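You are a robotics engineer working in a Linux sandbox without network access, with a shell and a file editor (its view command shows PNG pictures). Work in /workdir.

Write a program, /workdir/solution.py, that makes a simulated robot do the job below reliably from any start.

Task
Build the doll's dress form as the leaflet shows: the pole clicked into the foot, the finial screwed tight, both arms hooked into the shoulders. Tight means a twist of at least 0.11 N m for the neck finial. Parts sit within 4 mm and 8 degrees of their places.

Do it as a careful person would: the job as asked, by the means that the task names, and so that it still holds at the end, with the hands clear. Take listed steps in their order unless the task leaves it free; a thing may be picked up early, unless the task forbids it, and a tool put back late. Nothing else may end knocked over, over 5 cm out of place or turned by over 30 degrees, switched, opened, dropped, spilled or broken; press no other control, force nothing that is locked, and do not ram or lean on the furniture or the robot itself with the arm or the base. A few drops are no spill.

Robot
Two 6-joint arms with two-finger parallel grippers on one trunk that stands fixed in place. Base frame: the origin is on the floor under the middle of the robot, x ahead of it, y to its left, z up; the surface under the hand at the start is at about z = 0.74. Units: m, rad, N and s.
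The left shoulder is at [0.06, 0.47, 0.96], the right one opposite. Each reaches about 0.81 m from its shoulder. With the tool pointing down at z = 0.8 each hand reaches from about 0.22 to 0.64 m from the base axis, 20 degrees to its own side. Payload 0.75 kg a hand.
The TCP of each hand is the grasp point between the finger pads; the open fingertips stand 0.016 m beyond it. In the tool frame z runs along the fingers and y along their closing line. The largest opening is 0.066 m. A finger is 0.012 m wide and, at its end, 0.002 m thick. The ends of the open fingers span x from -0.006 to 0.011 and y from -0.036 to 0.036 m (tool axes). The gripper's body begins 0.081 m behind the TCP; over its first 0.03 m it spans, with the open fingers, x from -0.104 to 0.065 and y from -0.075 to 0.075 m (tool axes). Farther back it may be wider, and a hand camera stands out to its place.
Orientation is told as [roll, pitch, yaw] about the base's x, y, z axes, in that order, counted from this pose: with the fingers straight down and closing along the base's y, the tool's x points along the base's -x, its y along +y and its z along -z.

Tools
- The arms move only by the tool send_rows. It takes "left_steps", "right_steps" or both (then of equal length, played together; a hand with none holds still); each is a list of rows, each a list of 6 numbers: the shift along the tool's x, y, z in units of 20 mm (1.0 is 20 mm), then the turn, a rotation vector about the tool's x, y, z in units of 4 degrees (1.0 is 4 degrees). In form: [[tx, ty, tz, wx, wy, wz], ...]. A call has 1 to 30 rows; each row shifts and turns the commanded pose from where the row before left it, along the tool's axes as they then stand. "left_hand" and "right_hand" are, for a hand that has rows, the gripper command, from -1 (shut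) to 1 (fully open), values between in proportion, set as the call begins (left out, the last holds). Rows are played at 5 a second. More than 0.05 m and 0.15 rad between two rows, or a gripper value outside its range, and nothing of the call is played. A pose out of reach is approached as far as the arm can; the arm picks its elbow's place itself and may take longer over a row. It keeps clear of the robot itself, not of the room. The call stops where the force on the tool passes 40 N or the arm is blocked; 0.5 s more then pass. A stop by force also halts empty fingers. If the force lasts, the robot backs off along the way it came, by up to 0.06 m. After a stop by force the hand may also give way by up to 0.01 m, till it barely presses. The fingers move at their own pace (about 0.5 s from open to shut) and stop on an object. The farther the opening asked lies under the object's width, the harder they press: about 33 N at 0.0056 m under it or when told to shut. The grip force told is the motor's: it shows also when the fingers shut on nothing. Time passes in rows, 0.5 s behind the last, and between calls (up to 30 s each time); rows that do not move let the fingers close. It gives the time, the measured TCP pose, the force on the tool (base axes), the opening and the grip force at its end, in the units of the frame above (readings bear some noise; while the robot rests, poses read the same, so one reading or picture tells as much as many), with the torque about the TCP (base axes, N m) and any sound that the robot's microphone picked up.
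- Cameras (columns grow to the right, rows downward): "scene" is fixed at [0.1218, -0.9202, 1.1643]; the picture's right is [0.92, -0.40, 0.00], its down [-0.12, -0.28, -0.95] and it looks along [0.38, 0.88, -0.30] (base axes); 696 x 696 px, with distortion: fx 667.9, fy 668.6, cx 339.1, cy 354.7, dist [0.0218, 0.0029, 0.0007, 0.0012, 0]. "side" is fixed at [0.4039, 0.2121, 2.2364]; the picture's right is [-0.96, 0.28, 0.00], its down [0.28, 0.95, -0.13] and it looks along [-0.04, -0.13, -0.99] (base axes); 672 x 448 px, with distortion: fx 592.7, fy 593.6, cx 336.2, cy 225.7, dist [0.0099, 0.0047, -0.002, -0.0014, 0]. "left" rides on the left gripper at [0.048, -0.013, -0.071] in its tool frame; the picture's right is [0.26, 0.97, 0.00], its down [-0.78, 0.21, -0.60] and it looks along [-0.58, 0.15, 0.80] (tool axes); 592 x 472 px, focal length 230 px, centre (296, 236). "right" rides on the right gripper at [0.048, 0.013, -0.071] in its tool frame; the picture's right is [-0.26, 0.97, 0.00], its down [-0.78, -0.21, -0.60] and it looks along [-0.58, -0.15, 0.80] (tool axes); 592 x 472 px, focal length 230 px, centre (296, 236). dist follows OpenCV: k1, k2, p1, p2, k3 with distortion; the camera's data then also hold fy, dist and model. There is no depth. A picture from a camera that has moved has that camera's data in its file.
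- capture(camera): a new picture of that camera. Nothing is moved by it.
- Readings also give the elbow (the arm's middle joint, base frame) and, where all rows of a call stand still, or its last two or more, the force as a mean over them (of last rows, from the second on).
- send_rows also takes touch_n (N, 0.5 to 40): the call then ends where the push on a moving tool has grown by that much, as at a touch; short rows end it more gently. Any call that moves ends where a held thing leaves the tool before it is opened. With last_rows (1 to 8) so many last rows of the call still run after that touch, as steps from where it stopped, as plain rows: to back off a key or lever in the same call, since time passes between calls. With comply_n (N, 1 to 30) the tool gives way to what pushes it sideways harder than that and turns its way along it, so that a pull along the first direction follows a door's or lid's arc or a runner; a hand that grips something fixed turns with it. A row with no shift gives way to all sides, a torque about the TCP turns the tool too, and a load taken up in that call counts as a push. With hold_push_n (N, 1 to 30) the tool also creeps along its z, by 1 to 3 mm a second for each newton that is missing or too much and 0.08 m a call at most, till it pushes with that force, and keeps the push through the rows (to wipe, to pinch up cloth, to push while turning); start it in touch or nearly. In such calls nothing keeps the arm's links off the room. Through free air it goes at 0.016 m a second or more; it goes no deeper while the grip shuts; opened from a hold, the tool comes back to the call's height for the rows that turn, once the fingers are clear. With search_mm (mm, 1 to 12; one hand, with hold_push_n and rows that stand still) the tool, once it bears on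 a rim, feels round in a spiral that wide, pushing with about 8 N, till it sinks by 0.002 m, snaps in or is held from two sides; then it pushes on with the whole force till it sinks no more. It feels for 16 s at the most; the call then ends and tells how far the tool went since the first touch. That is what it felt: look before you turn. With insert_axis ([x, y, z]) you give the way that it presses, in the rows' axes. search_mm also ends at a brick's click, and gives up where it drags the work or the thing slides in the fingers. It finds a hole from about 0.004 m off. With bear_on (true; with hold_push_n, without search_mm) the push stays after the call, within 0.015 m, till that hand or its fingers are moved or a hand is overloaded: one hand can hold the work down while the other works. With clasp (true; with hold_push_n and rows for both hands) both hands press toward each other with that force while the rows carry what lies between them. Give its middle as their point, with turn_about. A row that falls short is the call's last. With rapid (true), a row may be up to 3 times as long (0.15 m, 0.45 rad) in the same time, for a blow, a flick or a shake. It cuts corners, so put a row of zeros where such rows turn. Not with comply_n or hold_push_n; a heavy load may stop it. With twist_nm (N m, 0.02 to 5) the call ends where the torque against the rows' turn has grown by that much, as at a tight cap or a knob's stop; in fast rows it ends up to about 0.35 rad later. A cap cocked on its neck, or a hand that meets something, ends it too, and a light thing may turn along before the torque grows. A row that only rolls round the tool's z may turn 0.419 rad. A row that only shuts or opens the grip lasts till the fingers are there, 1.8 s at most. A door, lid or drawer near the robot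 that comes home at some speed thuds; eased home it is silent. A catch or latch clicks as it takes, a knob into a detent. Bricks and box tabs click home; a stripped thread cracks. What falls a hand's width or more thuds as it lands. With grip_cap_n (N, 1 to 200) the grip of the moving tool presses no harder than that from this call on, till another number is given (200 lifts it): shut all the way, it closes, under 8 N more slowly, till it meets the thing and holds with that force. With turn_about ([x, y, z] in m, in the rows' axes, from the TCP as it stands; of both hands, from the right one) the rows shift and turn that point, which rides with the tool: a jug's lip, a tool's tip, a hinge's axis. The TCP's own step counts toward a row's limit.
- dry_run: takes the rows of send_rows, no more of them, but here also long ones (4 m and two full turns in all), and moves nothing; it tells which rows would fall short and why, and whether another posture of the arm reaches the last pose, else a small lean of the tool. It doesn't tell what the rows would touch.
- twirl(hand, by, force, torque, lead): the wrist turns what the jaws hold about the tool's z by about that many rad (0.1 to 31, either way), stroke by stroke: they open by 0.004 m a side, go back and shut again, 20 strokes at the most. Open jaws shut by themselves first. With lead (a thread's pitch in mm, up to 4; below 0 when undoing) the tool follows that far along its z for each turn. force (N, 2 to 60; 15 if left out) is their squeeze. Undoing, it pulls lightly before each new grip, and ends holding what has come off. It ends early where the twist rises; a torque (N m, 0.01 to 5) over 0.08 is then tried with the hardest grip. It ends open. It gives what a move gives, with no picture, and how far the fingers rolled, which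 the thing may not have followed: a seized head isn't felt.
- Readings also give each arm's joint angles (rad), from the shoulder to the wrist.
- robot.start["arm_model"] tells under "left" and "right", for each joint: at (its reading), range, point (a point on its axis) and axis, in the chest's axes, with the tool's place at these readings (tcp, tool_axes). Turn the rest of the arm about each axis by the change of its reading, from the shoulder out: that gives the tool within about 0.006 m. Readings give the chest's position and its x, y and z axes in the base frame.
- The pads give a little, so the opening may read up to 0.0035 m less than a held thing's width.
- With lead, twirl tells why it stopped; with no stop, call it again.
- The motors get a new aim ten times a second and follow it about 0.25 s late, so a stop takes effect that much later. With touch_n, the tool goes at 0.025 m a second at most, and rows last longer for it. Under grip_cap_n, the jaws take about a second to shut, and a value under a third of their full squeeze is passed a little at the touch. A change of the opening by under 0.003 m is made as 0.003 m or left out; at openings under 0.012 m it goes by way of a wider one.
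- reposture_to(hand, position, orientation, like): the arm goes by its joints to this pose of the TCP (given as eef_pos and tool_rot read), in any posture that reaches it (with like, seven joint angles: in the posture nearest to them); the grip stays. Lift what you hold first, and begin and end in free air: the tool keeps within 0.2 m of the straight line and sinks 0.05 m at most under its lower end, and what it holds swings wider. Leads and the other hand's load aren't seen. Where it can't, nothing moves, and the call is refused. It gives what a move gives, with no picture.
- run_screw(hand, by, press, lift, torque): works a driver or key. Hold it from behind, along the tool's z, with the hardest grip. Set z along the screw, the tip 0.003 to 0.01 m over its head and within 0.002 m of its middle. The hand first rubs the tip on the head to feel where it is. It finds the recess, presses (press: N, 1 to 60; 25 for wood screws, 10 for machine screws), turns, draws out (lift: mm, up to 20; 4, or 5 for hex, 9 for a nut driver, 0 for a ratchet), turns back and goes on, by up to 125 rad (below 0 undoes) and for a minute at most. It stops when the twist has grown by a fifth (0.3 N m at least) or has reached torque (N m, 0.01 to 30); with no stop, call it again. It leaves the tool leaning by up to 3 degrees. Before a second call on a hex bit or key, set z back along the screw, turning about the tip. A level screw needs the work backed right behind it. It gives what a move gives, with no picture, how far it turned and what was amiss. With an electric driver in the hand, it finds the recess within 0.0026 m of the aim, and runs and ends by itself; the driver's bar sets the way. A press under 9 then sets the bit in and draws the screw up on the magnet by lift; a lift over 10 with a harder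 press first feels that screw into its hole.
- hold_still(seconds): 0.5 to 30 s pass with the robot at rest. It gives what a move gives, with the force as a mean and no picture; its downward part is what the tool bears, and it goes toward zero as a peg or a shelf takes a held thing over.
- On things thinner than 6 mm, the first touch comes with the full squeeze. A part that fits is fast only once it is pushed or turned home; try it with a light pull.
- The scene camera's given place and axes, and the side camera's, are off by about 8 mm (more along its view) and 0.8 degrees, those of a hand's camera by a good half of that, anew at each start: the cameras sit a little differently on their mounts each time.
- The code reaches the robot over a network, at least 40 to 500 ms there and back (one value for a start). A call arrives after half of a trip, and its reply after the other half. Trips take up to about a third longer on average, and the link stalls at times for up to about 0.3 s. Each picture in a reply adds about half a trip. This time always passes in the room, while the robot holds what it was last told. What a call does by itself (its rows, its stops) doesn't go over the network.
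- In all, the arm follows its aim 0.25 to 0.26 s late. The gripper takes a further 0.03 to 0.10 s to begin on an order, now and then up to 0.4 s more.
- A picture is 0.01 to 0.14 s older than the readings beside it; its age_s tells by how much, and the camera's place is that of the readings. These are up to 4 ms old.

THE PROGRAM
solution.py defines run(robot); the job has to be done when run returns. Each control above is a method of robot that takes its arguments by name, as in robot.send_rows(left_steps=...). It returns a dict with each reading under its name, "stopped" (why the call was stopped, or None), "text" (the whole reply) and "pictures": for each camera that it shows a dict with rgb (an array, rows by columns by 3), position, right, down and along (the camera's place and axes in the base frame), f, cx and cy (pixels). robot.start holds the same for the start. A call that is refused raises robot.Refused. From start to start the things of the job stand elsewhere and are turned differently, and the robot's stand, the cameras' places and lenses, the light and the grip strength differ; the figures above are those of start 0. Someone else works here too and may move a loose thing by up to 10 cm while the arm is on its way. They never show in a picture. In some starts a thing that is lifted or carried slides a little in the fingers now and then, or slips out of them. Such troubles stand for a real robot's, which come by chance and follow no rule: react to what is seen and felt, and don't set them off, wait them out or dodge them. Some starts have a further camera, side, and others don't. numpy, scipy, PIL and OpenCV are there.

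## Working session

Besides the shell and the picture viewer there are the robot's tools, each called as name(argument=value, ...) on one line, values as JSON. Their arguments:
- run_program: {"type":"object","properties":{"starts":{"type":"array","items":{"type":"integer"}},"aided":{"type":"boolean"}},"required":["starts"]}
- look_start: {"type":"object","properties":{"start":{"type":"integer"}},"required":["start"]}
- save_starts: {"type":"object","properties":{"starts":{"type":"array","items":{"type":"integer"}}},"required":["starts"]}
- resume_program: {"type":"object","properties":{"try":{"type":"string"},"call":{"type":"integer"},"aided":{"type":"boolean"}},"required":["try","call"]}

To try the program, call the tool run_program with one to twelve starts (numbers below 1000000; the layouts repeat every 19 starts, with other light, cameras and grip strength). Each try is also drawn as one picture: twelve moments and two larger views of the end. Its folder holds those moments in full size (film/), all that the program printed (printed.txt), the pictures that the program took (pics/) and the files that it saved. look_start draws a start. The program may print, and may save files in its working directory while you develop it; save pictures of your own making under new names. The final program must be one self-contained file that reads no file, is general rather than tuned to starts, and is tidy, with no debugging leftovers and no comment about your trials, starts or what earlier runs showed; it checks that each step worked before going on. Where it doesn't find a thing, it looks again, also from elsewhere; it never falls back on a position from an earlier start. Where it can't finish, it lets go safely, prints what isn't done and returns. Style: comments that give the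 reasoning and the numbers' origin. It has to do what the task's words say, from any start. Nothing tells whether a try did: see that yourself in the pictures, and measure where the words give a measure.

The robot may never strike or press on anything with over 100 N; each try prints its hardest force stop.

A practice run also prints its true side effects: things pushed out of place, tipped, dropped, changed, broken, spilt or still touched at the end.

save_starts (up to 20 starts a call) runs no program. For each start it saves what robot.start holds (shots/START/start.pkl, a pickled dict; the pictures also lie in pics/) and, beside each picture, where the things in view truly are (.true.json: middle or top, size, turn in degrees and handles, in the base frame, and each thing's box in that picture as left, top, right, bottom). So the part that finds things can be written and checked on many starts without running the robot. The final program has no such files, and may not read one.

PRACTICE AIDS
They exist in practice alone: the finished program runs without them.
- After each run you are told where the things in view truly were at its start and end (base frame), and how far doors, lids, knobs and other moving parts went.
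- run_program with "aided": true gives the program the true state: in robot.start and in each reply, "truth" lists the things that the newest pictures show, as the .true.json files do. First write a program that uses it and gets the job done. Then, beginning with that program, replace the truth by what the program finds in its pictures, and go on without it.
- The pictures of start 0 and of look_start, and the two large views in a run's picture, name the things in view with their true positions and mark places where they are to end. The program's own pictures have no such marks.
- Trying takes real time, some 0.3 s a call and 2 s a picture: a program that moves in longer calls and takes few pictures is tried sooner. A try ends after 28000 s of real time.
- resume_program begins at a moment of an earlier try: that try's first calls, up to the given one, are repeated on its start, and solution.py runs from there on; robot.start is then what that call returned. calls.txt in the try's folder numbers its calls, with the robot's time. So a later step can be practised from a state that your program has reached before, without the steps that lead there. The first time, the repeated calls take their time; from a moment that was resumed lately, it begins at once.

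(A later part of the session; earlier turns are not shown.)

```bash
cd /workdir/dev; ls; wc -l src/*.py; cat src/j_hand.py
```

```text
__pycache__
an1.py
an10.py
an11.py
an12.py
an13.py
an14.py
an2.py
an3.py
an4.py
an5.py
an6.py
an7.py
an8.py
an9.py
bot.py
build.py
cal1.pkl
cal1.py
cal2.py
carve.py
cmp.py
col.py
dims.py
dims2.py
e1.py
e2.py
ed.py
exp
fake.py
fing.py
fv.py
grid0.py
gridfit.py
kin.py
lagfit.py
lagfit2.py
lib.py
miss.py
mont.py
mv.py
off.py
plot.py
res.py
rp.py
shapes0.py
sights.pkl
sol_045.py
src
src_028
src_032
src_035
src_037
src_044
stiff.py
sv.py
t1.py
t10.py
t11.py
t12.py
t13.py
t14.py
t15.py
t16.py
t17.py
t18.py
t19.py
t2.py
t20.py
t21.py
t22.py
t23.py
t3.py
t4.py
t5.py
t6.py
t7.py
t8.py
t9.py
tl.py
tq.py
tq2.py
true025.pkl
truths.py
view.py
vz.py
yw.py
   95 src/a_head.py
  131 src/b_arm.py
  164 src/c_grid.py
  115 src/d_shape.py
   67 src/e_parts.py
  153 src/f_vision.py
  119 src/f_wchart.py
  144 src/g_move.py
  132 src/h_room.py
   92 src/i_search.py
  219 src/j_hand.py
  386 src/k_job.py
 1817 total


# ---------------------------------------------------------------------------
# Taking parts up and letting them go

PAD, TIPS = 9 * MM, 16.5 * MM      # so far beyond the TCP the pads bear and the fingers end
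CORNER = TIPS * Z + 5 * MM * X     # of the fingertips, on the camera's side
HOVER = 0.06 * Z
AROUND = np.arange(0, 360, 30) * DEG


# A way for a part: its poses as it comes in and as it is let go, how good that is (0 to 1), and its seat in the form.
Way = collections.namedtuple("Way", "entry end merit seat", defaults=(1, None))
# Its worth is the least ease of the arm on that way, less for want of room, for a wide swing and by the way's merit.
Plan = collections.namedtuple("Plan", "worth arm grasp way gap", defaults=(0, None, None, None, None))
POOR, GOOD = 0.06, 0.15


def grasps(part, place):
    """Poses of the tool, in the part's frame, in which it can take the part lying at that place."""
    floor = apply(place, part.shape.points)[:, 2].min()
    body = hand_shape(round(part.width / MM)).solids[6:]
    for azimuth, tilt in itertools.product(part.sides, range(0, 91, 5)):
        T = backed(hand_pose(part.grip_point, azimuth * DEG, tilt * DEG), PAD) @ pose(R=rot(part.flip * Z))
        lowest = apply(place @ T, FINGER[-1])[:, 2].min()
        T = moved(T, max(0, floor + 1.5 * MM - lowest) * place[2, :3])           # the tips stay above the floor
        if (place @ T)[2, 2] < -0.2 and distance(body, apply(inv(T), part.shape.points)).min() > 0.015:
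            yield T


def giving(way, grasp):
    """The tool's poses as it brings a part along this way and draws back."""
    poses = [moved(way.entry @ grasp, k * (way.end - way.entry)[:3, 3]) for k in (1, 0.6, 0.3, 0)]
    return poses + [backed(poses[0], 0.05)]


def finger_room(T, gap, points):
    near = apply(inv(T), points[np.linalg.norm(points - T[:3, 3], axis=1) < 0.15])
    return distance(hand_shape(round(gap / MM)).solids[:6], near).min(initial=1)


class Handler(Watcher):
    def opening(self, part):
        return min(OPEN, part.width + 0.02)

    def plan(self, part, place, ways):
        """The best hand, grasp and way for a part that lies at this place."""
        options, best = [], Plan()
        for arm, grasp in itertools.product(self.arms, list(grasps(part, place))):
            T = place @ grasp
            ease = min(arm.ease(T), arm.ease(moved(T, HOVER)), 0.5)
            trust = 0.4 ** sum(hand is arm and apart(T, missed) < 0.04 for hand, missed in part.misses)
            for way in ways if ease > 0 else ():
                least = min(ease, arm.ease(way.entry @ grasp), arm.ease(way.end @ grasp))
                if least > 0:
                    swing = np.abs(arm.ik(T) - arm.ik(way.entry @ grasp)).max()
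                    options.append(Plan(trust * way.merit * least / (1 + swing ** 2 / 10), arm, grasp, way))
        points = self.obstacles([part])
        for worth, arm, grasp, way, _ in sorted(options, key=lambda plan: -plan.worth):
            if worth <= best.worth:
                break
            # The fingers open less where little room is. They are wedges, so grazing a rim does no harm.
            for gap in self.opening(part), part.width + 7 * MM:
                tips = finger_room(place @ grasp, gap, points)
                if tips > 10 * MM:
                    break
            worth *= min(1, (tips + 6 * MM) / 0.012)
            taking = [moved(place @ grasp, k * HOVER) for k in (0, 0.5)]
            for poses, width in (giving(way, grasp), part.width + 6 * MM), (taking, gap):
                if worth > best.worth:
                    worth *= min(1, self.clearance(arm, poses, points, width, tips=False) / 0.012)
            if worth > best.worth:
                best = Plan(worth, arm, grasp, way, gap)
        return best

    def free_places(self, part, like):
        """Poses, in no order, in which the part could lie on the bench as it does at `like`, with room around it."""
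        random, cells = np.random.default_rng(0), np.argwhere(self.furnishing.area)
        points, rest = self.obstacles([part]), max(part.rests, key=lambda rest: rest[2, :3] @ like[2, :3])
        for x, y in random.permutation(cells)[:1500]:
            spot = np.r_[SPACE[x, y, 0, :2], self.furnishing.floor[x, y]]
            T = pose(spot, rot(random.uniform(0, 2 * np.pi) * Z)) @ rest
            if (any(0.3 < norm(T[:3, 3] - arm.shoulder) < 0.6 for arm in self.arms)
                    and all(map(self.furnishing.bears, apply(T, part.shape.points[::5])))
                    and distance(part.shape.solids, apply(inv(T), points)).min() > 0.015):
                yield T

    def pull_clear(self, part):
        """Draw a flat block away from what it lies against, with the shut fingertips in its hole."""
        points, outline = self.obstacles([part]), apply(part.pose, part.shape.points)

        def room(shift):
            return np.linalg.norm((outline + shift)[:, None, :2] - points[:, :2], axis=2).min()

        def hold(azimuth):                               # leaning, since only a corner of the tips fits the hole
            return hand_pose(apply(part.pose, (part.height - 0.005) * Z), azimuth, 30 * DEG) @ pose(-CORNER)

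        def worth(arm, azimuth):
            poses = [moved(hold(azimuth), step) for step in (HOVER, 0, shift, shift + HOVER)]
            return min(*map(arm.ease, poses), 10 * self.clearance(arm, poses, points, 0, tips=False))

        shift = max((0.025 * level(a) for a in AROUND), key=lambda s: room(s / 2) + room(s))
        arm, azimuth = max(itertools.product(self.arms, AROUND), key=lambda option: worth(*option))
        self.travel(arm, moved(hold(azimuth), HOVER), OPEN)
        self.refit(part, [self.look(arm)])
        T = hold(azimuth)
        self.glide(arm, moved(T, 0.015 * Z), 0.012, gap=0)
        self.trim(arm, moved(T, 0.012 * Z), CORNER, turn=2 * DEG)
        self.glide(arm, T, 0.004, free=False)
        self.glide(arm, moved(T, shift + 0.6 * (arm.tool - T)[2, 3] * Z), 0.004, free=False)      # hardly pressing
        self.glide(arm, moved(arm.tool, HOVER), 0.015)
        part.pose = moved(part.pose, 0.7 * shift)
        self.search(part)

    def prepare(self, part, ways):
        """Plan a part's way. Where it lies ill for that, it is first drawn clear or laid down elsewhere."""
        points = self.obstacles([part])
        if part.flat and all(finger_room(part.pose @ grasp, part.width + 7 * MM, points) < 1.5 * MM
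                             for grasp in grasps(part, part.pose)):
            self.pull_clear(part)
        direct = self.plan(part, part.pose, ways)
        if direct.worth > POOR:
            return direct
        worth, first = 1.5 * direct.worth, None
        for T in itertools.islice(self.free_places(part, part.pose), 80):
            onward = self.plan(part, T, ways)
            if onward.worth > worth:
                there = self.plan(part, part.pose, [Way(moved(T, HOVER), T)])
                if there.worth > worth:
                    worth, first = min(onward.worth, there.worth), there
            if worth > GOOD:
                break
        if first:
            self.pick(part, first)
            self.put(first.arm, first.way.end)
            direct = self.plan(part, part.pose, ways)
        if not direct.worth:
            raise Stuck("no hand can bring the %s to its place" % part.name)
        return direct

    def pick(self, part, plan):
        arm, grasp = plan.arm, plan.grasp
        self.travel(arm, moved(part.pose @ grasp, HOVER), plan.gap)
        self.refit(part, [self.look(arm)])               # someone may have moved it meanwhile
        goal = part.pose @ grasp
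        part.misses.append((arm, goal))                  # till the fingers have it
        self.glide(arm, moved(goal, HOVER * 0.6))
        self.trim(arm, moved(goal, HOVER * 0.6), across=1 * MM, up=5 * MM, turn=2 * DEG)
        self.glide(arm, moved(goal, 3 * MM * Z), 0.008, free=False)
        if (arm.tool - goal)[2, 3] > 7 * MM or arm.force[2] > 15:       # a finger has landed on something
            if part.flat:
                self.glide(arm, moved(goal, HOVER), 0.015)
                self.pull_clear(part)
            raise Lost("the fingers do not get round the %s" % part.name)
        self.trim(arm, goal, across=1 * MM, up=1 * MM)
        self.grip(arm, 0)
        if abs(arm.gap + 2 * MM - part.width) > 4 * MM:  # the pads give by about 2 mm
            raise Lost("the %s was missed" % part.name)
        part.misses.pop()
        arm.held, part.source, part.pose = part, part.pose, inv(arm.tool) @ part.pose
        self.glide(arm, moved(goal, HOVER), 0.015)

    def let_go(self, arm, gap=None):
        part = arm.release()
        self.grip(arm, gap or self.opening(part))

    def put(self, arm, place):
        """Lay a held part on the bench."""
        part = arm.held
        self.travel(arm, moved(place, HOVER) @ inv(part.pose))
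        self.check_hold(arm, self.look(arm))
        self.glide(arm, moved(place, 4 * MM * Z) @ inv(part.pose), 0.012)
        self.glide(arm, place @ inv(part.pose), 0.004, free=False)
        self.let_go(arm)
        part.pose = pose(np.r_[part.pose[:2, 3], place[2, 3]], place[:3, :3])
        self.glide(arm, moved(arm.tool, HOVER), 0.015)

    def put_back(self, arm):
        """Lay a held part where it came from, or else anywhere that the hand can set it as it holds it."""
        part, points = arm.held, self.obstacles([arm.held])
        for T in itertools.chain([part.source], self.free_places(part, part.source)):
            poses = [moved(T, k * HOVER) @ inv(part.pose) for k in (0, 1)]
            if min(map(arm.ease, poses)) > 0.03 and self.clearance(arm, poses, points, arm.gap, tips=False) > 5 * MM:
                return self.put(arm, T)
        raise Stuck("there is no place to put the %s down" % part.name)

    def refit_held(self, arm, views, slack):
        """Better the pose of a held part. It can slide along the pads and swing about their closing line."""
        part = arm.held
        closing = np.abs(part.pose[1, :3]) ** 2
        spread = slack * np.r_[2 - closing, 1.5 + 2 * closing] * np.repeat([MM, DEG], 3)
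        return fit(part.shape, part.pose, views, spread, part.grip_point, arm, self.solids([part]))

    def check_hold(self, arm, view):
        """See how far a part has slid in the fingers. False if it doesn't show there."""
        T, support = max((self.refit_held(arm, [view], slack) for slack in (1, 2, 4)), key=lambda f: f[1])
        if support > 0.4:
            arm.held.pose = T
        return support > 0.4

    def compare(self, arm, datum=None, step_aside=None):
        """See a held part and the form from both hands, and better where each is against the other.

        `step_aside` takes the other hand to a second place to look from, which tells depth.
        """
        own, far, part = self.look(arm), [self.look(self.other(arm))], arm.held
        if not self.check_hold(arm, own):
            raise Lost("the %s has shifted in the fingers" % part.name)
        if step_aside:
            with contextlib.suppress(Stuck):
                step_aside()
                far.append(self.look(self.other(arm)))
        # The arms' readings disagree by a few millimetres, so the far views are set right by the part itself.
        place = arm.tool @ part.pose
        seen, _ = fit(part.shape, place, far, [2 * MM] * 3 + [STILL] * 3, solids=self.solids([part]))
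        for view in far:
            view.camera = moved(view.camera, (place - seen)[:3, 3])
        part.pose, _ = self.refit_held(arm, [own] + far, 0.7)
        self.refit_form([own] + far, datum=datum)
```

```bash
cd /workdir/dev; cat src/k_job.py
```

```text
# ---------------------------------------------------------------------------
# The job. Heights are over the foot's underside.

POLE_SEAT = 0.009                          # the pole's end, once it has clicked
COLLAR = 0.032                             # the collar's top, on which the blocks stack
TIP = POLE_SEAT + 0.2575                   # the top of the pole's stud
BALL, BALL_WIDTH = 0.0223, 0.0214          # the finial's ball: its middle over the finial's underside
AJAR = 0.044                               # fingers so far open pass the finial's base
TIGHT, IDLE = 0.11, 0.03                   # N m: the task's twist, and what the wrist's own friction reads as
WORK_SPOT = np.array([0.34, 0.07])         # both hands reach the form's top here, the left one from above
STROKE, SHORT = 5.4, 0.45                  # rad: the last joint's travel less a margin, and a short stroke
PITCH = 1 * MM                             # of the stud's thread
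SKEW = 2.5 * DEG                           # blocks have play on the pole, and the finial drags them clockwise by this
SLOT, STRAP = 0.0261, 0.112                # a slot from the pole; the hook's underside in a doll arm's frame
# Let go, a doll arm swings in about its slot's edge till the tab's play is used up.
SWING = nudged(np.eye(4), np.r_[0, 0, 0, -5 * DEG * Y], np.array([0.033, 0, STRAP]))
ASIDE = [(0, 0), (0, 0), (0, 2), (0, -2), (2, 0), (-2, 0), (0, 0)]      # after two misses the aim is varied


class Job(Handler):
    def __init__(self, robot):
        super().__init__(robot)
        self.fast = set()                                # the pole once it has clicked, the finial once it is tight
        self.doubted = None                              # the part of a step that did not end well
        self.look_on = None                              # takes the free hand to where it sees a part go in

    def place(self, seat, height=0.0):
        """A place in the form, raised by `height`, in the base frame."""
        return moved(self.foot.pose @ seat, height * Z)

    def bring(self, arm, height):
        """The tool's pose that holds its part so high over that part's seat."""
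        return self.place(arm.held.seat, height) @ inv(arm.held.pose)

    def fetch(self, part, seats, entry, sight, drops=(0,)):
        """Take a part and bring it to the offset `entry` from one of its `seats`, with the other hand looking on.

        `sight` tells for that hand the point, elevation, azimuth and distance of its look.
        The part is let go `drops` above its seat, the lower the better.
        """
        ways = [Way(self.place(seat) @ pose(entry), self.place(seat, drop), 1 / (1 + 40 * drop), seat)
                for seat in seats for drop in drops]
        plan = self.prepare(part, ways)
        arm, helper, part.seat = plan.arm, self.other(plan.arm), plan.way.seat
        self.pick(part, plan)
        self.travel(arm, plan.way.entry @ inv(part.pose))
        self.look_on = functools.partial(self.watch, helper, *sight(helper),
                                         busy=[plan.way.entry @ plan.grasp, plan.way.end @ plan.grasp])
        self.look_on()
        self.check_hold(arm, self.look(arm))             # while there is still room under it
        planned, now = (self.clearance(arm, giving(plan.way, grasp), self.obstacles([part]), arm.gap, tips=False)
                        for grasp in (plan.grasp, inv(part.pose)))
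        if now < min(4 * MM, planned - 4 * MM):
            raise Stuck("the %s has slid too far in the fingers" % part.name)
        return arm, (plan.way.end - self.place(part.seat))[2, 3]

    def enter(self, arm, rim, depth, play, datum=None):
        """Lower a held part over or into what it meets at `rim` above its seat, till it is `depth` past that.

        `play` is how well it has to be aimed, and `datum` the part of the form that counts, if not all of it.
        """
        part = arm.held
        for misses, aside in enumerate(ASIDE):
            self.glide(arm, self.bring(arm, rim + 0.007), 0.008)
            # A hand that holds a block sees the form too, and with the other hand's view that tells depth.
            plain = part in self.blocks + [self.finial] and not misses
            self.compare(arm, datum, None if plain else functools.partial(self.look_on, anew=True))
            shift = play * self.place(part.seat)[:3, :2] @ aside
            self.trim(arm, moved(self.bring(arm, rim + 0.004), shift), apply(part.pose, part.end), play, tries=7)
            for past in sorted({4 * MM, depth}):         # a miss shows after 4 mm, before it presses hard
                self.glide(arm, moved(self.bring(arm, rim - past - 0.005), shift), 0.005, free=False)
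                if datum:                                # a hook's lever would hide a miss from the readings
                    self.compare(arm, datum)
                if apply(inv(self.place(part.seat)) @ arm.tool @ part.pose, part.end)[2] - part.end[2] > rim - past:
                    break
            else:
                return
            self.glide(arm, moved(arm.tool, 0.008 * Z), 0.006, free=False)
        raise Stuck("the %s does not go in" % part.name)

    def leave(self, arm, gap=None):
        """Let a part go, draw back and see that it sits."""
        part = arm.held
        self.let_go(arm, gap)
        self.glide(arm, backed(arm.tool, 0.06), 0.015)
        if not self.seated(part, part.seat, [self.look(hand) for hand in self.arms]):
            raise Lost("the %s is not in its place" % part.name)
        self.built[part] = part.seat

    def stand_pole(self, pole):
        # The foot looks the same from four sides. Its x is taken across the robot, so the form will face it.
        self.foot.pose = max((self.foot.pose @ turn for turn in self.foot.turns), key=lambda T: T[1, 0])
        rim = self.foot.height - POLE_SEAT
        arm, _ = self.fetch(pole, [moved(turn, POLE_SEAT * Z) for turn in pole.turns], (rim + 0.03) * Z,
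                            lambda helper: (apply(self.foot.pose, 0.04 * Z), 30 * DEG, None, 0.16))
        self.enter(arm, rim, 0.008, 0.7 * MM)
        self.glide(arm, self.bring(arm, 0), 0.004, free=False)
        self.let_go(arm)
        self.built[pole] = pose(POLE_SEAT * Z)

    def click_pole(self, pole):
        """Press the pole home with a grip just over its collar, where a push cannot cock it.

        A hand from the side is best: one from behind would come close to the trunk as it draws the foot near.
        """
        holds = [(arm, backed(self.foot.pose @ turn @ hand_pose(0.05 * Z, 0, 60 * DEG), PAD))
                 for arm in self.arms for turn in pole.turns]
        arm, hold = max(holds, key=lambda h: h[0].ease(h[1]) * (1 - 0.8 * abs(h[1][0, 2])))
        if apart(arm.tool, hold) > 0.15:
            self.travel(arm, backed(hold, 0.04), self.opening(pole))
        self.glide(arm, hold)
        self.trim(arm, hold, across=1 * MM)
        self.grip(arm, 0)
        if not 0.5 * pole.width < arm.gap < 1.2 * pole.width:
            raise Lost("the pole was missed")
        relaxed = arm.command
        for push in (6, 10, 14, 18, 21, 24, 27, 30, 32, 32):      # up to 24 N are needed, and friction takes some
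            if "snap" in self.sounds or not self.press(arm, -push * Z, PAD * Z):
                break
        self.send(arm, [relaxed] * 3)
        if "snap" not in self.sounds:
            raise Stuck("the pole did not click")
        self.fast.add(pole)
        self.draw_near(arm)

    def draw_near(self, arm):
        """Slide the foot, by its pole, as close to the work spot as the things around it allow."""
        here, radius = self.foot.pose[:2, 3], self.foot.shape.points[:, 0].max()
        points = self.obstacles([self.foot, self.pole])[:, :2]

        def room(spot):
            return np.linalg.norm(np.linspace(here, spot, 8)[:, None] - points, axis=2).min() - radius

        spots = here + 0.005 * np.array(list(itertools.product(range(-44, 5), range(-20, 21))))
        spot = next(spot for spot in sorted(spots, key=lambda spot: norm(spot - WORK_SPOT))
                    if self.furnishing.bears(spot - (0.6 * radius, 0)) and room(spot) >= min(0.012, room(here))
                    or norm(spot - here) < MM)
        start = arm.tool
        goal = moved(start, np.r_[spot - here, 0])
        self.park(self.other(arm))
        self.glide(arm, goal, 0.008, free=False)
        lag = (goal - arm.tool)[:3, 3] * (1, 1, 0)       # the foot's friction holds the soft arm back
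        self.glide(arm, moved(goal, 0.8 * lag), 0.008, free=False)
        self.glide(arm, moved(start, (arm.tool - start)[:3, 3] * (1, 1, 0)), free=False)
        step = offset(start, arm.tool)
        self.foot.pose = moved(self.foot.pose, step[:3] * (1, 1, 0), step[5] * Z)
        self.grip(arm, 0.04)
        self.glide(arm, backed(arm.tool, 0.06))
        self.refit_form([self.look(arm)], 3 * MM)

    def top_sight(self, helper):
        return apply(self.foot.pose, (TIP + 0.01) * Z), 15 * DEG, helper.side * 35 * DEG, 0.15

    def seat_of(self, part):
        below = self.blocks[:self.parts.index(part) - 2]
        return pose((COLLAR + sum(block.height for block in below)) * Z)

    def thread(self, block):
        rim = TIP - self.seat_of(block)[2, 3]
        arm, drop = self.fetch(block, [self.seat_of(block) @ turn for turn in block.turns], (rim + 0.025) * Z,
                               self.top_sight, (0, 0.012, 0.024, 0.036))
        # The stud is 13.5 mm long and the chamfer under it 4 mm; below these the square pole is in the hole.
        self.enter(arm, rim, 0.02, 0.8 * MM)
        block.seat = moved(block.seat, turn=SKEW * Z)
        self.glide(arm, self.bring(arm, drop), 0.01, free=False)
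        self.leave(arm)

    def cap(self, finial):
        """Set the finial on the stud, where it rests 6 mm above the neck."""
        start = moved(self.seat_of(finial), 0.006 * Z)
        rim = TIP - start[2, 3]
        arm, _ = self.fetch(finial, [start @ turn for turn in finial.turns[::2]], (rim + 0.025) * Z, self.top_sight)
        self.enter(arm, rim, 0.004, 0.6 * MM)
        self.leave(arm)

    def from_above(self, part, height, roll):
        """The left hand's pose straight down on the form, with its pads so high on a part and this last joint angle."""
        q = self.left.ik(hand_pose(apply(self.place_of(part), (height + PAD) * Z), 0, 0))
        if q is None:
            raise Stuck("the top of the form is out of reach")
        return self.left.fk(np.r_[q[:5], roll + self.left.bias[5]])

    def reach_down(self, part, height, roll, gap):
        """Bring the left hand's fingers down round the form's top."""
        left = self.left
        self.travel(left, self.from_above(self.finial, 0.05, roll), gap, may_ask=False)
        self.refit_form([self.look(left)])
        self.trim(left, self.from_above(self.finial, 0.05, roll), across=1.5 * MM, up=5 * MM, turn=2 * DEG, tries=3)
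        self.glide(left, self.from_above(part, height, roll), 0.008)

    def take_hold(self, part, height, roll, width, force=200):
        self.trim(self.left, self.from_above(part, height, roll), PAD * Z, up=1.5 * MM, turn=2 * DEG, tries=3)
        self.grip(self.left, 0, force)
        if abs(self.left.gap + 2 * MM - width) > 4 * MM:
            raise Lost("the %s was missed" % part.name)

    def rise(self):
        self.glide(self.left, self.from_above(self.finial, 0.05, self.left.q[5]), 0.012)

    def pin_foot(self):
        """Hold the form down with the right hand's fingertips on its foot. A grip on a block would twist that
        block on the pole, and wedge the stack so that the finial felt tight too soon."""
        right, points, gap = self.right, self.obstacles([self.foot]), 0.05
        holds = [backed(hand_pose(apply(self.foot.pose, 0.012 * Z) - 0.045 * level(azimuth), azimuth, tilt), TIPS)
                 for azimuth in np.arange(30, 131, 10) * DEG for tilt in np.arange(40, 51, 5) * DEG]
        hold = max(holds, key=lambda T: min(right.ease(T) / 10, self.clearance(right, [T], points, gap, tips=False)))
        self.travel(right, backed(moved(hold, 0.015 * Z), 0.04), gap)
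        self.glide(right, moved(hold, 0.008 * Z), 0.01)
        self.trim(right, moved(hold, 0.008 * Z), across=1.5 * MM, turn=2 * DEG)
        self.glide(right, moved(hold, -0.002 * Z), 0.004, free=False)
        bend = right.jacobian(right.q, TIPS * Z)[:3].T @ (-18 * Z) / right.STIFFNESS
        self.follow(right, [right.q + right.bias + k * bend for k in (0.3, 0.6, 1)], free=False)

    def tighten(self, finial):
        """Screw the finial down by its ball, with the left hand.

        It runs free for six turns and stiffly for half a turn more, up to a hard stop. There pads at 30 N slip
        at 0.25 to 0.45 N m, well over what is asked and under what harms the thread. A slipping ball rolls out
        of the fingers, so they go by short steps in the last turn, and take hold anew for each stiff step.
        """
        left, right = self.arms
        self.pin_foot()
        self.reach_down(finial, BALL, STROKE / 2, AJAR)
        home, stiff, gap = self.seat_of(finial)[2, 3], 0, 0
        for _ in range(50):
            self.take_hold(finial, BALL, STROKE / 2, BALL_WIDTH, 30)
            gap, height, twist = max(gap, left.gap), self.built[finial][2, 3], 0
            last_turn = height < home + PITCH            # earlier than that, a twist is not from the neck
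            for angle in [SHORT / 2] * 2 if stiff else [SHORT] * 12 if last_turn else [STROKE / 4] * 4:
                self.roll(left, angle, 0.25)
                twist, slipped = max(twist, self.reply["left_torque"][2] - IDLE), left.gap < gap - 1 * MM
                if slipped or twist > 0.75 * TIGHT and not stiff:
                    break
            self.built[finial] = pose(max(home, height - PITCH * (STROKE / 2 - left.q[5]) / (2 * np.pi)) * Z)
            self.grip(left, AJAR)
            if last_turn and twist > TIGHT:
                stiff += 3 if twist > 3 * TIGHT else 1   # so much twist comes from the stop alone
                if stiff >= 10:                          # steps for the half turn and for what the pads slip
                    break
            if slipped:                                  # that may have pushed the form aside
                self.rise()
                self.reach_down(finial, BALL, STROKE / 2, AJAR)
            else:
                self.roll(left, left.aim[5] - STROKE / 2)
        else:
            raise Stuck("the finial does not get tight")
        self.rise()
        self.glide(right, moved(right.tool, 0.012 * Z), 0.006, free=False)
        self.glide(right, backed(right.tool, 0.05))
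        self.watch(right, *self.top_sight(right))
        views = [self.look(left), self.look(right)]
        self.refit_form(views, turned=True)
        if not self.seated(finial, self.seat_of(finial), views):
            raise Stuck("the finial is not down on the neck")
        self.built[finial] = self.seat_of(finial)
        self.fast.add(finial)

    def turn_left(self, seat, facing):
        """How far the form has to turn clockwise till a doll arm's seat lies toward `facing`."""
        return (heading(-self.place(seat)[:3, 0]) - facing + 12 * DEG) % (2 * np.pi) - 12 * DEG

    def turn_form(self, seat, facing):
        """Turn the form by its shoulder block, the way that tightens the finial.

        It is lifted a little for that, since the foot's friction would twist the blocks round the pole.
        """
        left, block, end = self.left, self.shoulder, self.left.limits[5, 1] - 0.1
        height = block.grip_point[2]
        for _ in range(5):
            angle = self.turn_left(seat, facing)
            if angle < 12 * DEG:
                return
            self.park(self.right)
            # Of the two holds across the oval, take the one that leaves the last joint the longer way.
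            across = (inv(self.from_above(block, height, 0)) @ self.place_of(block))[:2, 1]
            roll = end - (end - np.arctan2(across[0], across[1])) % np.pi
            self.reach_down(block, height, roll, OPEN)
            self.take_hold(block, height, roll, block.width)
            standing = left.tool[2, 3]
            self.glide(left, moved(left.tool, 0.007 * Z), 0.002, free=False)
            self.roll(left, min(angle, roll + end), 0.12)
            self.glide(left, moved(left.tool, (standing - left.tool[2, 3]) * Z), 0.002, free=False)
            self.foot.pose = moved(self.foot.pose, turn=(left.q[5] - roll) * Z)
            self.grip(left, OPEN)
            self.rise()
            self.watch(left, apply(self.foot.pose, 0.235 * Z), 45 * DEG, -85 * DEG, 0.14)
            self.refit_form([self.look(left)], 3 * MM, turned=True)
        raise Stuck("the form does not turn")

    def hook(self, part):
        """Hook a doll arm in. It lies on its side, so the form is turned till the right hand can serve it as it is."""
        shoulder, facing = self.built[self.shoulder], 0 if part.pose[2, 1] > 0 else np.pi
        seats = [shoulder @ turn @ pose((-SLOT - part.end[0], 0, self.shoulder.height - STRAP))
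                 for turn in self.shoulder.turns]
        taken = [self.built[other] for other in self.doll_arms if other in self.built]
        seat = min((S for S in seats if all(apart(S, T) > 0.1 for T in taken)), key=lambda S: self.turn_left(S, facing))
        self.turn_form(seat, facing)
        rim = STRAP - part.end[2]
        arm, _ = self.fetch(part, [seat], (-0.02, 0, rim + 0.01),
                            lambda helper: (apply(self.place(seat, rim), part.end), 45 * DEG, -85 * DEG, 0.12))
        self.compare(arm, self.shoulder)                 # one finger is to pass between the arm and the chest
        self.enter(arm, rim, 0.004, 0.4 * MM, self.shoulder)
        self.glide(arm, self.bring(arm, 0.001), 0.004, free=False)
        part.seat = seat @ SWING
        self.leave(arm, part.width + 15 * MM)            # wide enough that the finger doesn't drag it askew

    def steps_left(self):
        """What is still to do, in the leaflet's order."""
        steps = ([(self.stand_pole, self.pole, self.built), (self.click_pole, self.pole, self.fast)]
                 + [(self.thread, block, self.built) for block in self.blocks]
                 + [(self.cap, self.finial, self.built), (self.tighten, self.finial, self.fast)]
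                 + [(self.hook, part, self.built) for part in self.doll_arms])
        return [(step, part) for step, part, done in steps if part not in done]

    def free_hands(self):
        """Put back what is held, open the fingers and draw both hands away."""
        for arm in sorted(self.arms, key=lambda arm: -arm.tool[2, 3]):
            with contextlib.suppress(Stuck, self.robot.Refused):
                if arm.held:
                    self.put_back(arm)
                self.grip(arm, min(OPEN, arm.gap + 0.02))
                if self.clearance(arm, [arm.tool], self.obstacles(), arm.gap) < 0.03:
                    self.glide(arm, backed(arm.tool, 0.05), 0.015)
        for arm in self.arms:
            with contextlib.suppress(Stuck, self.robot.Refused):
                self.park(arm)

    def take_stock(self):
        """See where the form stands, and which of its loose parts truly sit in it."""
        if self.pole not in self.built:
            return self.search(self.foot)
        views = []
        for arm in self.arms:                            # from further off than anyone would move the form
            self.watch(arm, apply(self.foot.pose, 0.13 * Z), 25 * DEG, arm.side * 70 * DEG, 0.28)
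            views.append(self.look(arm))
        try:
            self.refit_form(views, 4 * MM, turned=True)
        except Lost:
            self.find_form(views)
        for part in {max(self.built, key=self.parts.index), *self.doll_arms} & (set(self.built) - self.fast):
            part.seat, part.pose = self.built.pop(part), None
        for _, part in self.steps_left():
            if part.seat is not None and part not in self.built and self.seated(part, part.seat, views):
                self.built[part] = part.seat

    def find_form(self, views):
        before = self.foot.pose
        self.spot([self.foot], views)
        self.foot.pose, found = before, self.foot.pose
        if found is None:
            raise Stuck("the form is nowhere to be seen")
        self.foot.pose = pose(found[:3, 3], before[:3, :3])
        self.refit_form(views, 3 * MM, turned=True)

    def build(self):
        """Work through the steps. After any trouble, and at the end, see afresh how things stand."""
        self.survey()
        for attempt in range(16):
            try:
                if attempt or self.foot.pose is None:
                    self.free_hands()
                    self.take_stock()
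                if not self.steps_left():
                    return
                while self.steps_left():
                    step, part = self.steps_left()[0]
                    if part not in self.built and (part.pose is None or part is self.doubted):
                        self.search(part)
                    self.doubted = part
                    step(part)
                    self.doubted = None
            except Stuck as trouble:
                print("Trouble: %s." % trouble)


def run(robot):
    job = Job(robot)
    try:
        job.build()
    except (Stuck, robot.Refused) as trouble:
        print("Giving up: %s." % trouble)
    job.free_hands()
    for step, part in job.steps_left():
        print("Not done: %s (%s)." % (step.__name__.replace("_", " "), part.name))
```

```bash
cd /workdir/dev; cat src/a_head.py src/b_arm.py src/e_parts.py
```

```text
"""Build the doll's dress form as the leaflet shows."""
import collections
import contextlib
import copy
import functools
import itertools

import cv2
import numpy as np

TABLE = 0.74              # height of the bench, from the task's text
MM = 1e-3
DEG = np.pi / 180
X, Y, Z = np.eye(3)


class Stuck(Exception):
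    """A step could not be done."""


class Lost(Stuck):
    """A part is not where it was thought to be."""


# ---------------------------------------------------------------------------
# Poses are 4 x 4 matrices.

def unit(v):
    return v / np.maximum(np.linalg.norm(v, axis=-1, keepdims=True), 1e-12)


def norm(v):
    return float(np.linalg.norm(v))


def rot(vector):
    return cv2.Rodrigues(np.asarray(vector, float))[0]


def rotvec(R):
    return cv2.Rodrigues(np.ascontiguousarray(R[:3, :3]))[0].ravel()


def pose(p=(0, 0, 0), R=np.eye(3)):
    T = np.eye(4)
    T[:3, :3], T[:3, 3] = R, p
    return T


def inv(T):
    return pose(-T[:3, :3].T @ T[:3, 3], T[:3, :3].T)


def apply(T, points):
    return np.asarray(points) @ T[:3, :3].T + T[:3, 3]


def moved(T, shift=(0, 0, 0), turn=(0, 0, 0)):
    """T shifted, and turned about its own origin, both in the outer frame's axes."""
    return pose(T[:3, 3] + shift, rot(turn) @ T[:3, :3])


def nudged(T, step, pivot):
    """T shifted, and turned about a pivot, all in its own axes."""
    return T @ moved(pose(pivot), step[:3], step[3:]) @ pose(-pivot)


def offset(T, goal):
    """The shift and the turn that `moved` needs to take T to the goal."""
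    return np.r_[goal[:3, 3] - T[:3, 3], rotvec(goal[:3, :3] @ T[:3, :3].T)]


def apart(T, U):
    """The distance between two poses, with turns counted at 0.2 m, the length of a hand."""
    return norm(offset(T, U) * np.repeat([1, 0.2], 3))


def wrap(angle, period=2 * np.pi):
    return (angle + period / 2) % period - period / 2


def heading(v):
    return float(np.arctan2(v[1], v[0]))


def level(azimuth):
    return np.array([np.cos(azimuth), np.sin(azimuth), 0.0])


DOWN = np.diag([-1.0, 1.0, -1.0])      # the tool's axes at roll = pitch = yaw = 0


def hand_pose(p, azimuth, tilt):
    """Fingers down, then tipped by `tilt` toward `azimuth`; the closing line stays level."""
    return pose(p, rot(azimuth * Z) @ rot(-tilt * Y) @ DOWN)


# ---------------------------------------------------------------------------
# The arms

JOINTS = [0, 1, 3, 4, 5, 6]            # the third of the seven readings is always zero
LINK_TO_TOOL = np.array([[0, 0, 1.0], [0, 1, 0], [-1, 0, 0]])


class Arm:
    """Kinematics of one arm, and what is known of its state.

    `bias` (added to the joint readings), `base` (how the whole arm sits askew) and `mount`
    (the camera on the tool) are found from the pictures, see Calibration.
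    """

    # Fitted to where moves end: by how much (rad) a joint sags per metre of the hand's lever,
    # and by how much it trails its command, without load and per metre of that lever.
    SAG = np.array([0, 52, 26, 78, 22, 0]) * 1e-3
    FRICTION, GEAR_FRICTION = np.array([[2, 2, 6.5, 2.5, 2.5, 1.5], [0, 39, 0, 0, 0, 0]]) * 1e-3
    STIFFNESS = np.array([100, 240, 450, 60, 200, 10])   # N m per rad, from readings while pressing

    def __init__(self, name, start):
        self.name = name
        self.side = 1 if name == "right" else -1      # the left arm is the right one's mirror image
        model = start["arm_model"][name]
        points = np.array(model["point"]) + np.round(start["chest position"], 3)
        tcp = np.array(model["tcp"]) + np.round(start["chest position"], 3)
        self.shoulder = points[1]
        upper = points[3] - points[1]
        self.lengths = norm(upper), norm(points[5] - points[3]), norm(tcp - points[5])
        self.crank = np.arccos(upper[2] / norm(upper)) - model["at"][1]
        self.limits = np.array(model["range"])[JOINTS]
        self.q = np.array(model["at"])[JOINTS]
        self.bias, self.base = np.zeros(6), np.eye(4)
        self.command, self.astray = self.fk(self.q), True      # the commanded pose, and whether that is a guess
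        self.told_mount = inv(self.command) @ camera_pose(start["pictures"][name])
        self.mount = self.told_mount
        self.droop = np.zeros(6)                      # what `lead` leaves over, learnt from where moves end
        self.held = None
        self.mat_colour = None
        self.read(start)

    def frames(self, q):
        """The tool's pose, and a point on each joint's axis with that axis."""
        upper, fore, tool = self.lengths
        swung = rot(self.side * q[0] * Z)
        forearm = swung @ rot((q[1] + q[2] - np.pi / 2) * Y)
        rolled = forearm @ rot(self.side * q[3] * X)
        hand = rolled @ rot(q[4] * Y) @ rot(self.side * q[5] * X)
        elbow = self.shoulder + upper * swung @ [np.sin(q[1] + self.crank), 0, np.cos(q[1] + self.crank)]
        wrist = elbow + fore * forearm[:, 0]
        points = np.array([self.shoulder, self.shoulder, elbow, wrist, wrist, wrist])
        axes = np.array([self.side * Z, swung[:, 1], swung[:, 1], self.side * forearm[:, 0],
                         rolled[:, 1], self.side * hand[:, 0]])
        T = pose(wrist + tool * hand[:, 0], hand @ LINK_TO_TOOL)
        return self.base @ T, apply(self.base, points), axes @ self.base[:3, :3].T

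    def fk(self, q):
        return self.frames(q)[0]

    def told(self, q):
        """The tool's pose as the robot itself reckons it."""
        return inv(self.base) @ self.fk(q)

    def jacobian(self, q, point=(0, 0, 0)):
        """How a point of the tool (tool axes) shifts, and the tool turns, with the joints."""
        T, points, axes = self.frames(q)
        return np.r_[np.cross(axes, apply(T, point) - points).T, axes.T]

    def ik(self, T):
        """Joint angles with the elbow up and the wrist bent down, or None if out of reach."""
        upper, fore, tool = self.lengths
        T = inv(self.base) @ T
        v = T[:3, 3] - tool * T[:3, 2] - self.shoulder
        r = norm(v)
        if not 0.1 < r < upper + fore:
            return None
        lean = np.arccos(v[2] / r) - np.arccos((upper ** 2 + r ** 2 - fore ** 2) / (2 * upper * r))
        bend = np.arccos((r ** 2 - upper ** 2 - fore ** 2) / (2 * upper * fore))
        forearm = rot(heading(v) * Z) @ rot((lean + bend - np.pi / 2) * Y)
        W = forearm.T @ T[:3, :3] @ LINK_TO_TOOL.T
        return np.array([self.side * heading(v), lean - self.crank, bend + self.crank,
                         self.side * np.arctan2(W[1, 0], -W[2, 0]), np.arccos(np.clip(W[0, 0], -1, 1)),
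                         self.side * np.arctan2(W[0, 1], W[0, 2])])

    def ease(self, T):
        """How far (rad) the posture for T is from a joint's end, a stretched elbow or a straight wrist."""
        q = self.ik(T)
        if q is None:
            return -1.0
        ends = np.minimum(q - self.bias - self.limits[:, 0], self.limits[:, 1] - q + self.bias)
        return min(ends.min(), q[2] - self.crank - 0.2, q[4] - 0.15, 2.5 - abs(q[3]))

    def lead(self, q, way=0):
        """The command that lets the joints rest at the readings q, when they last went this way (-1 to 1 each)."""
        lever = self.jacobian(q, -0.1 * Z)[2]
        return self.told(q + self.droop + self.SAG * lever + way * (self.FRICTION + self.GEAR_FRICTION * np.abs(lever)))

    def read(self, reply):
        """Take over a reply. The TCP's position is told finer than the joint angles, so it refines them."""
        q = np.array(reply[self.name + "_joint angles"])[JOINTS]
        J = self.jacobian(q)[:3]
        miss = np.array(reply[self.name + "_eef_pos"]) - self.told(q)[:3, 3]
        self.q = q + J.T @ np.linalg.solve(J @ J.T + 0.01 * np.eye(3), miss)
        self.gap = reply[self.name + "_finger_gap"]
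        self.force = np.array(reply[self.name + "_force"])

    @property
    def tool(self):
        """Where the tool truly is."""
        return self.fk(self.q + self.bias)

    @property
    def aim(self):
        """The joint angles of the commanded pose."""
        return self.ik(self.base @ self.command)

    def release(self):
        """Note that the held part is free now, where the hand has it."""
        part, self.held = self.held, None
        part.pose = self.tool @ part.pose
        return part

    def outward(self, point):
        return heading(point - self.shoulder)


def camera_pose(picture):
    U, _, V = np.linalg.svd(np.c_[picture["right"], picture["down"], picture["along"]])
    return pose(picture["position"], U @ V)


# ---------------------------------------------------------------------------
# The kit. Sizes (mm) were measured in close pictures. Each part's z runs up the finished
# form from the middle of its underside, and its x along its longer width.

def square(z, x=0, half=(5.2, 5.2)):
    return rings((z, *half), sides=4, at=(x, 0, 0))


class Part:
    def __init__(self, name, colour, shape, period, grip_height, width, sides, ups=(Z,), flip=0, end=(0, 0, 0)):
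        self.name, self.colour, self.shape = name, colour, shape
        self.turns = [pose(R=rot(a * DEG * Z)) for a in range(0, 360, period)]      # which leave it the same
        self.grip_point, self.width = grip_height * MM * Z, width * MM
        self.sides = sides                               # the azimuths (degrees) from which a hand may take it
        self.period, self.flip = period, flip            # flipped, the hand has its camera toward the part's top
        self.middle = (shape.points.min(0) + shape.points.max(0)) / 2 * Z
        self.height = shape.points[:, 2].max()
        self.flat = self.height < 0.65 * self.width      # it can be drawn along by its top without tipping
        self.rests = [self.resting(unit(np.array(up, float))) for up in ups]
        self.end = np.array(end) * MM                    # its point that goes in first
        self.seat = None                                 # where it is to go, in the foot's frame
        self.source = None                               # where it was last picked up
        self.misses = []                                 # the hands and poses that have failed to take it
        self.pose = None                                 # where it lies, or its pose in the hand that holds it

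    def resting(self, up):
        """Its pose on a floor at z = 0 with this side up and its middle over the origin."""
        axis = np.cross(up, Z)
        T = pose(R=rot(np.arccos(up[2]) * (unit(axis) if norm(axis) else X)))
        return moved(T, -apply(T, self.middle) * (1, 1, 0) - apply(T, self.shape.points)[:, 2].min() * Z)


def kit():
    def block(name, colour, period, grip_height, *profile, slots=()):
        top = profile[-1][0]
        holes = [square(top)] + [square(top, x, (2.8, 5.85)) for x in slots]
        width = 2 * np.interp(grip_height, [ring[0] for ring in profile], [ring[-1] for ring in profile])
        sides = range(0, 360, 180 if period == 180 else 15)      # ovals fit the jaws only crosswise
        return Part(name, colour, Shape([rings(*profile)], holes), period, grip_height, width, sides)

    ball = [(22.3 - 10.7 * np.cos(a), 10.7 * np.sin(a)) for a in np.linspace(0.5, 3.05, 9)]
    finial = Shape([rings((0, 16), (8.6, 16), (13.7, 6)), rings(*ball, sides=16)])
    pole = Part("pole", "white", Shape([rings((0, 3.6), (3.5, 5), (240, 5), (244, 3.2), sides=4),
                                        rings((19, 11.8), (23, 11.8)), rings((244, 2.8), (257.5, 2.8), sides=16)]),
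                90, 120, 10, (0, 90, 180, 270), [X])
    pole.rests.append(moved(pole.rests[0], 5.2 * MM * Z))        # on its cradles
    arm = Shape([rings((0, 3), (1.5, 5.6), (4, 7.6), (8, 8.5), (53, 11.2), (96, 12), (108, 9.2), (110, 7.7), (112, 4.9),
                       sides=32),
                 boxes((112, -4, 38, -5, 5), (115, -4, 38, -5, 5)), boxes((96, 34, 38, -5, 5), (112, 34, 38, -5, 5))])
    lying = [(-0.12, 1, 0.03), (-0.12, -1, 0.03)]        # on its taper, with the hook's tip drooping
    return [block("foot", "iron", 90, 22, (0, 61.8), (6.9, 61.8), (10.6, 50), (20, 21.9), (27.8, 17.1)),
            pole,
            block("sleeve", "brown", 90, 36, (0, 11.9), (3.8, 14.2), (46.2, 14.2), (50, 11.9)),
            block("hip", "pink", 180, 25, (0, 40.3, 25.5), (4.3, 44.2, 27.9), (14.1, 46, 29), (30, 43.6, 27.4),
                  (46, 36.9, 23.2)),
            block("lower disc", "brown", 180, 4, (0, 36.4, 22.9), (8.9, 36.4, 22.9)),
            block("waist", "pink", 180, 14, (0, 36, 22.7), (28, 36, 22.7)),
            block("upper disc", "brown", 180, 4, (0, 36.4, 22.9), (8.9, 36.4, 22.9)),
            block("chest", "pink", 180, 23, (0, 37.2, 23.3), (31, 46.3, 29.3), (36, 46, 29.1)),
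            block("shoulder", "pink", 180, 10, (0, 46.3, 29.1), (8.1, 46.8, 29.4), (16.3, 43.3, 27.2),
                  (20.2, 33.6, 20.9), slots=(-26.1, 26.1)),
            block("neck", "pink", 90, 12, (0, 19), (24, 16)),
            Part("finial", "brown", finial, 15, 4, 32, range(0, 360, 15)),
            Part("first arm", "pink", arm, 360, 44, 21.4, (90, 270), lying, np.pi, (36, 0, 96)),
            Part("second arm", "pink", arm, 360, 44, 21.4, (90, 270), lying, np.pi, (36, 0, 96))]
```

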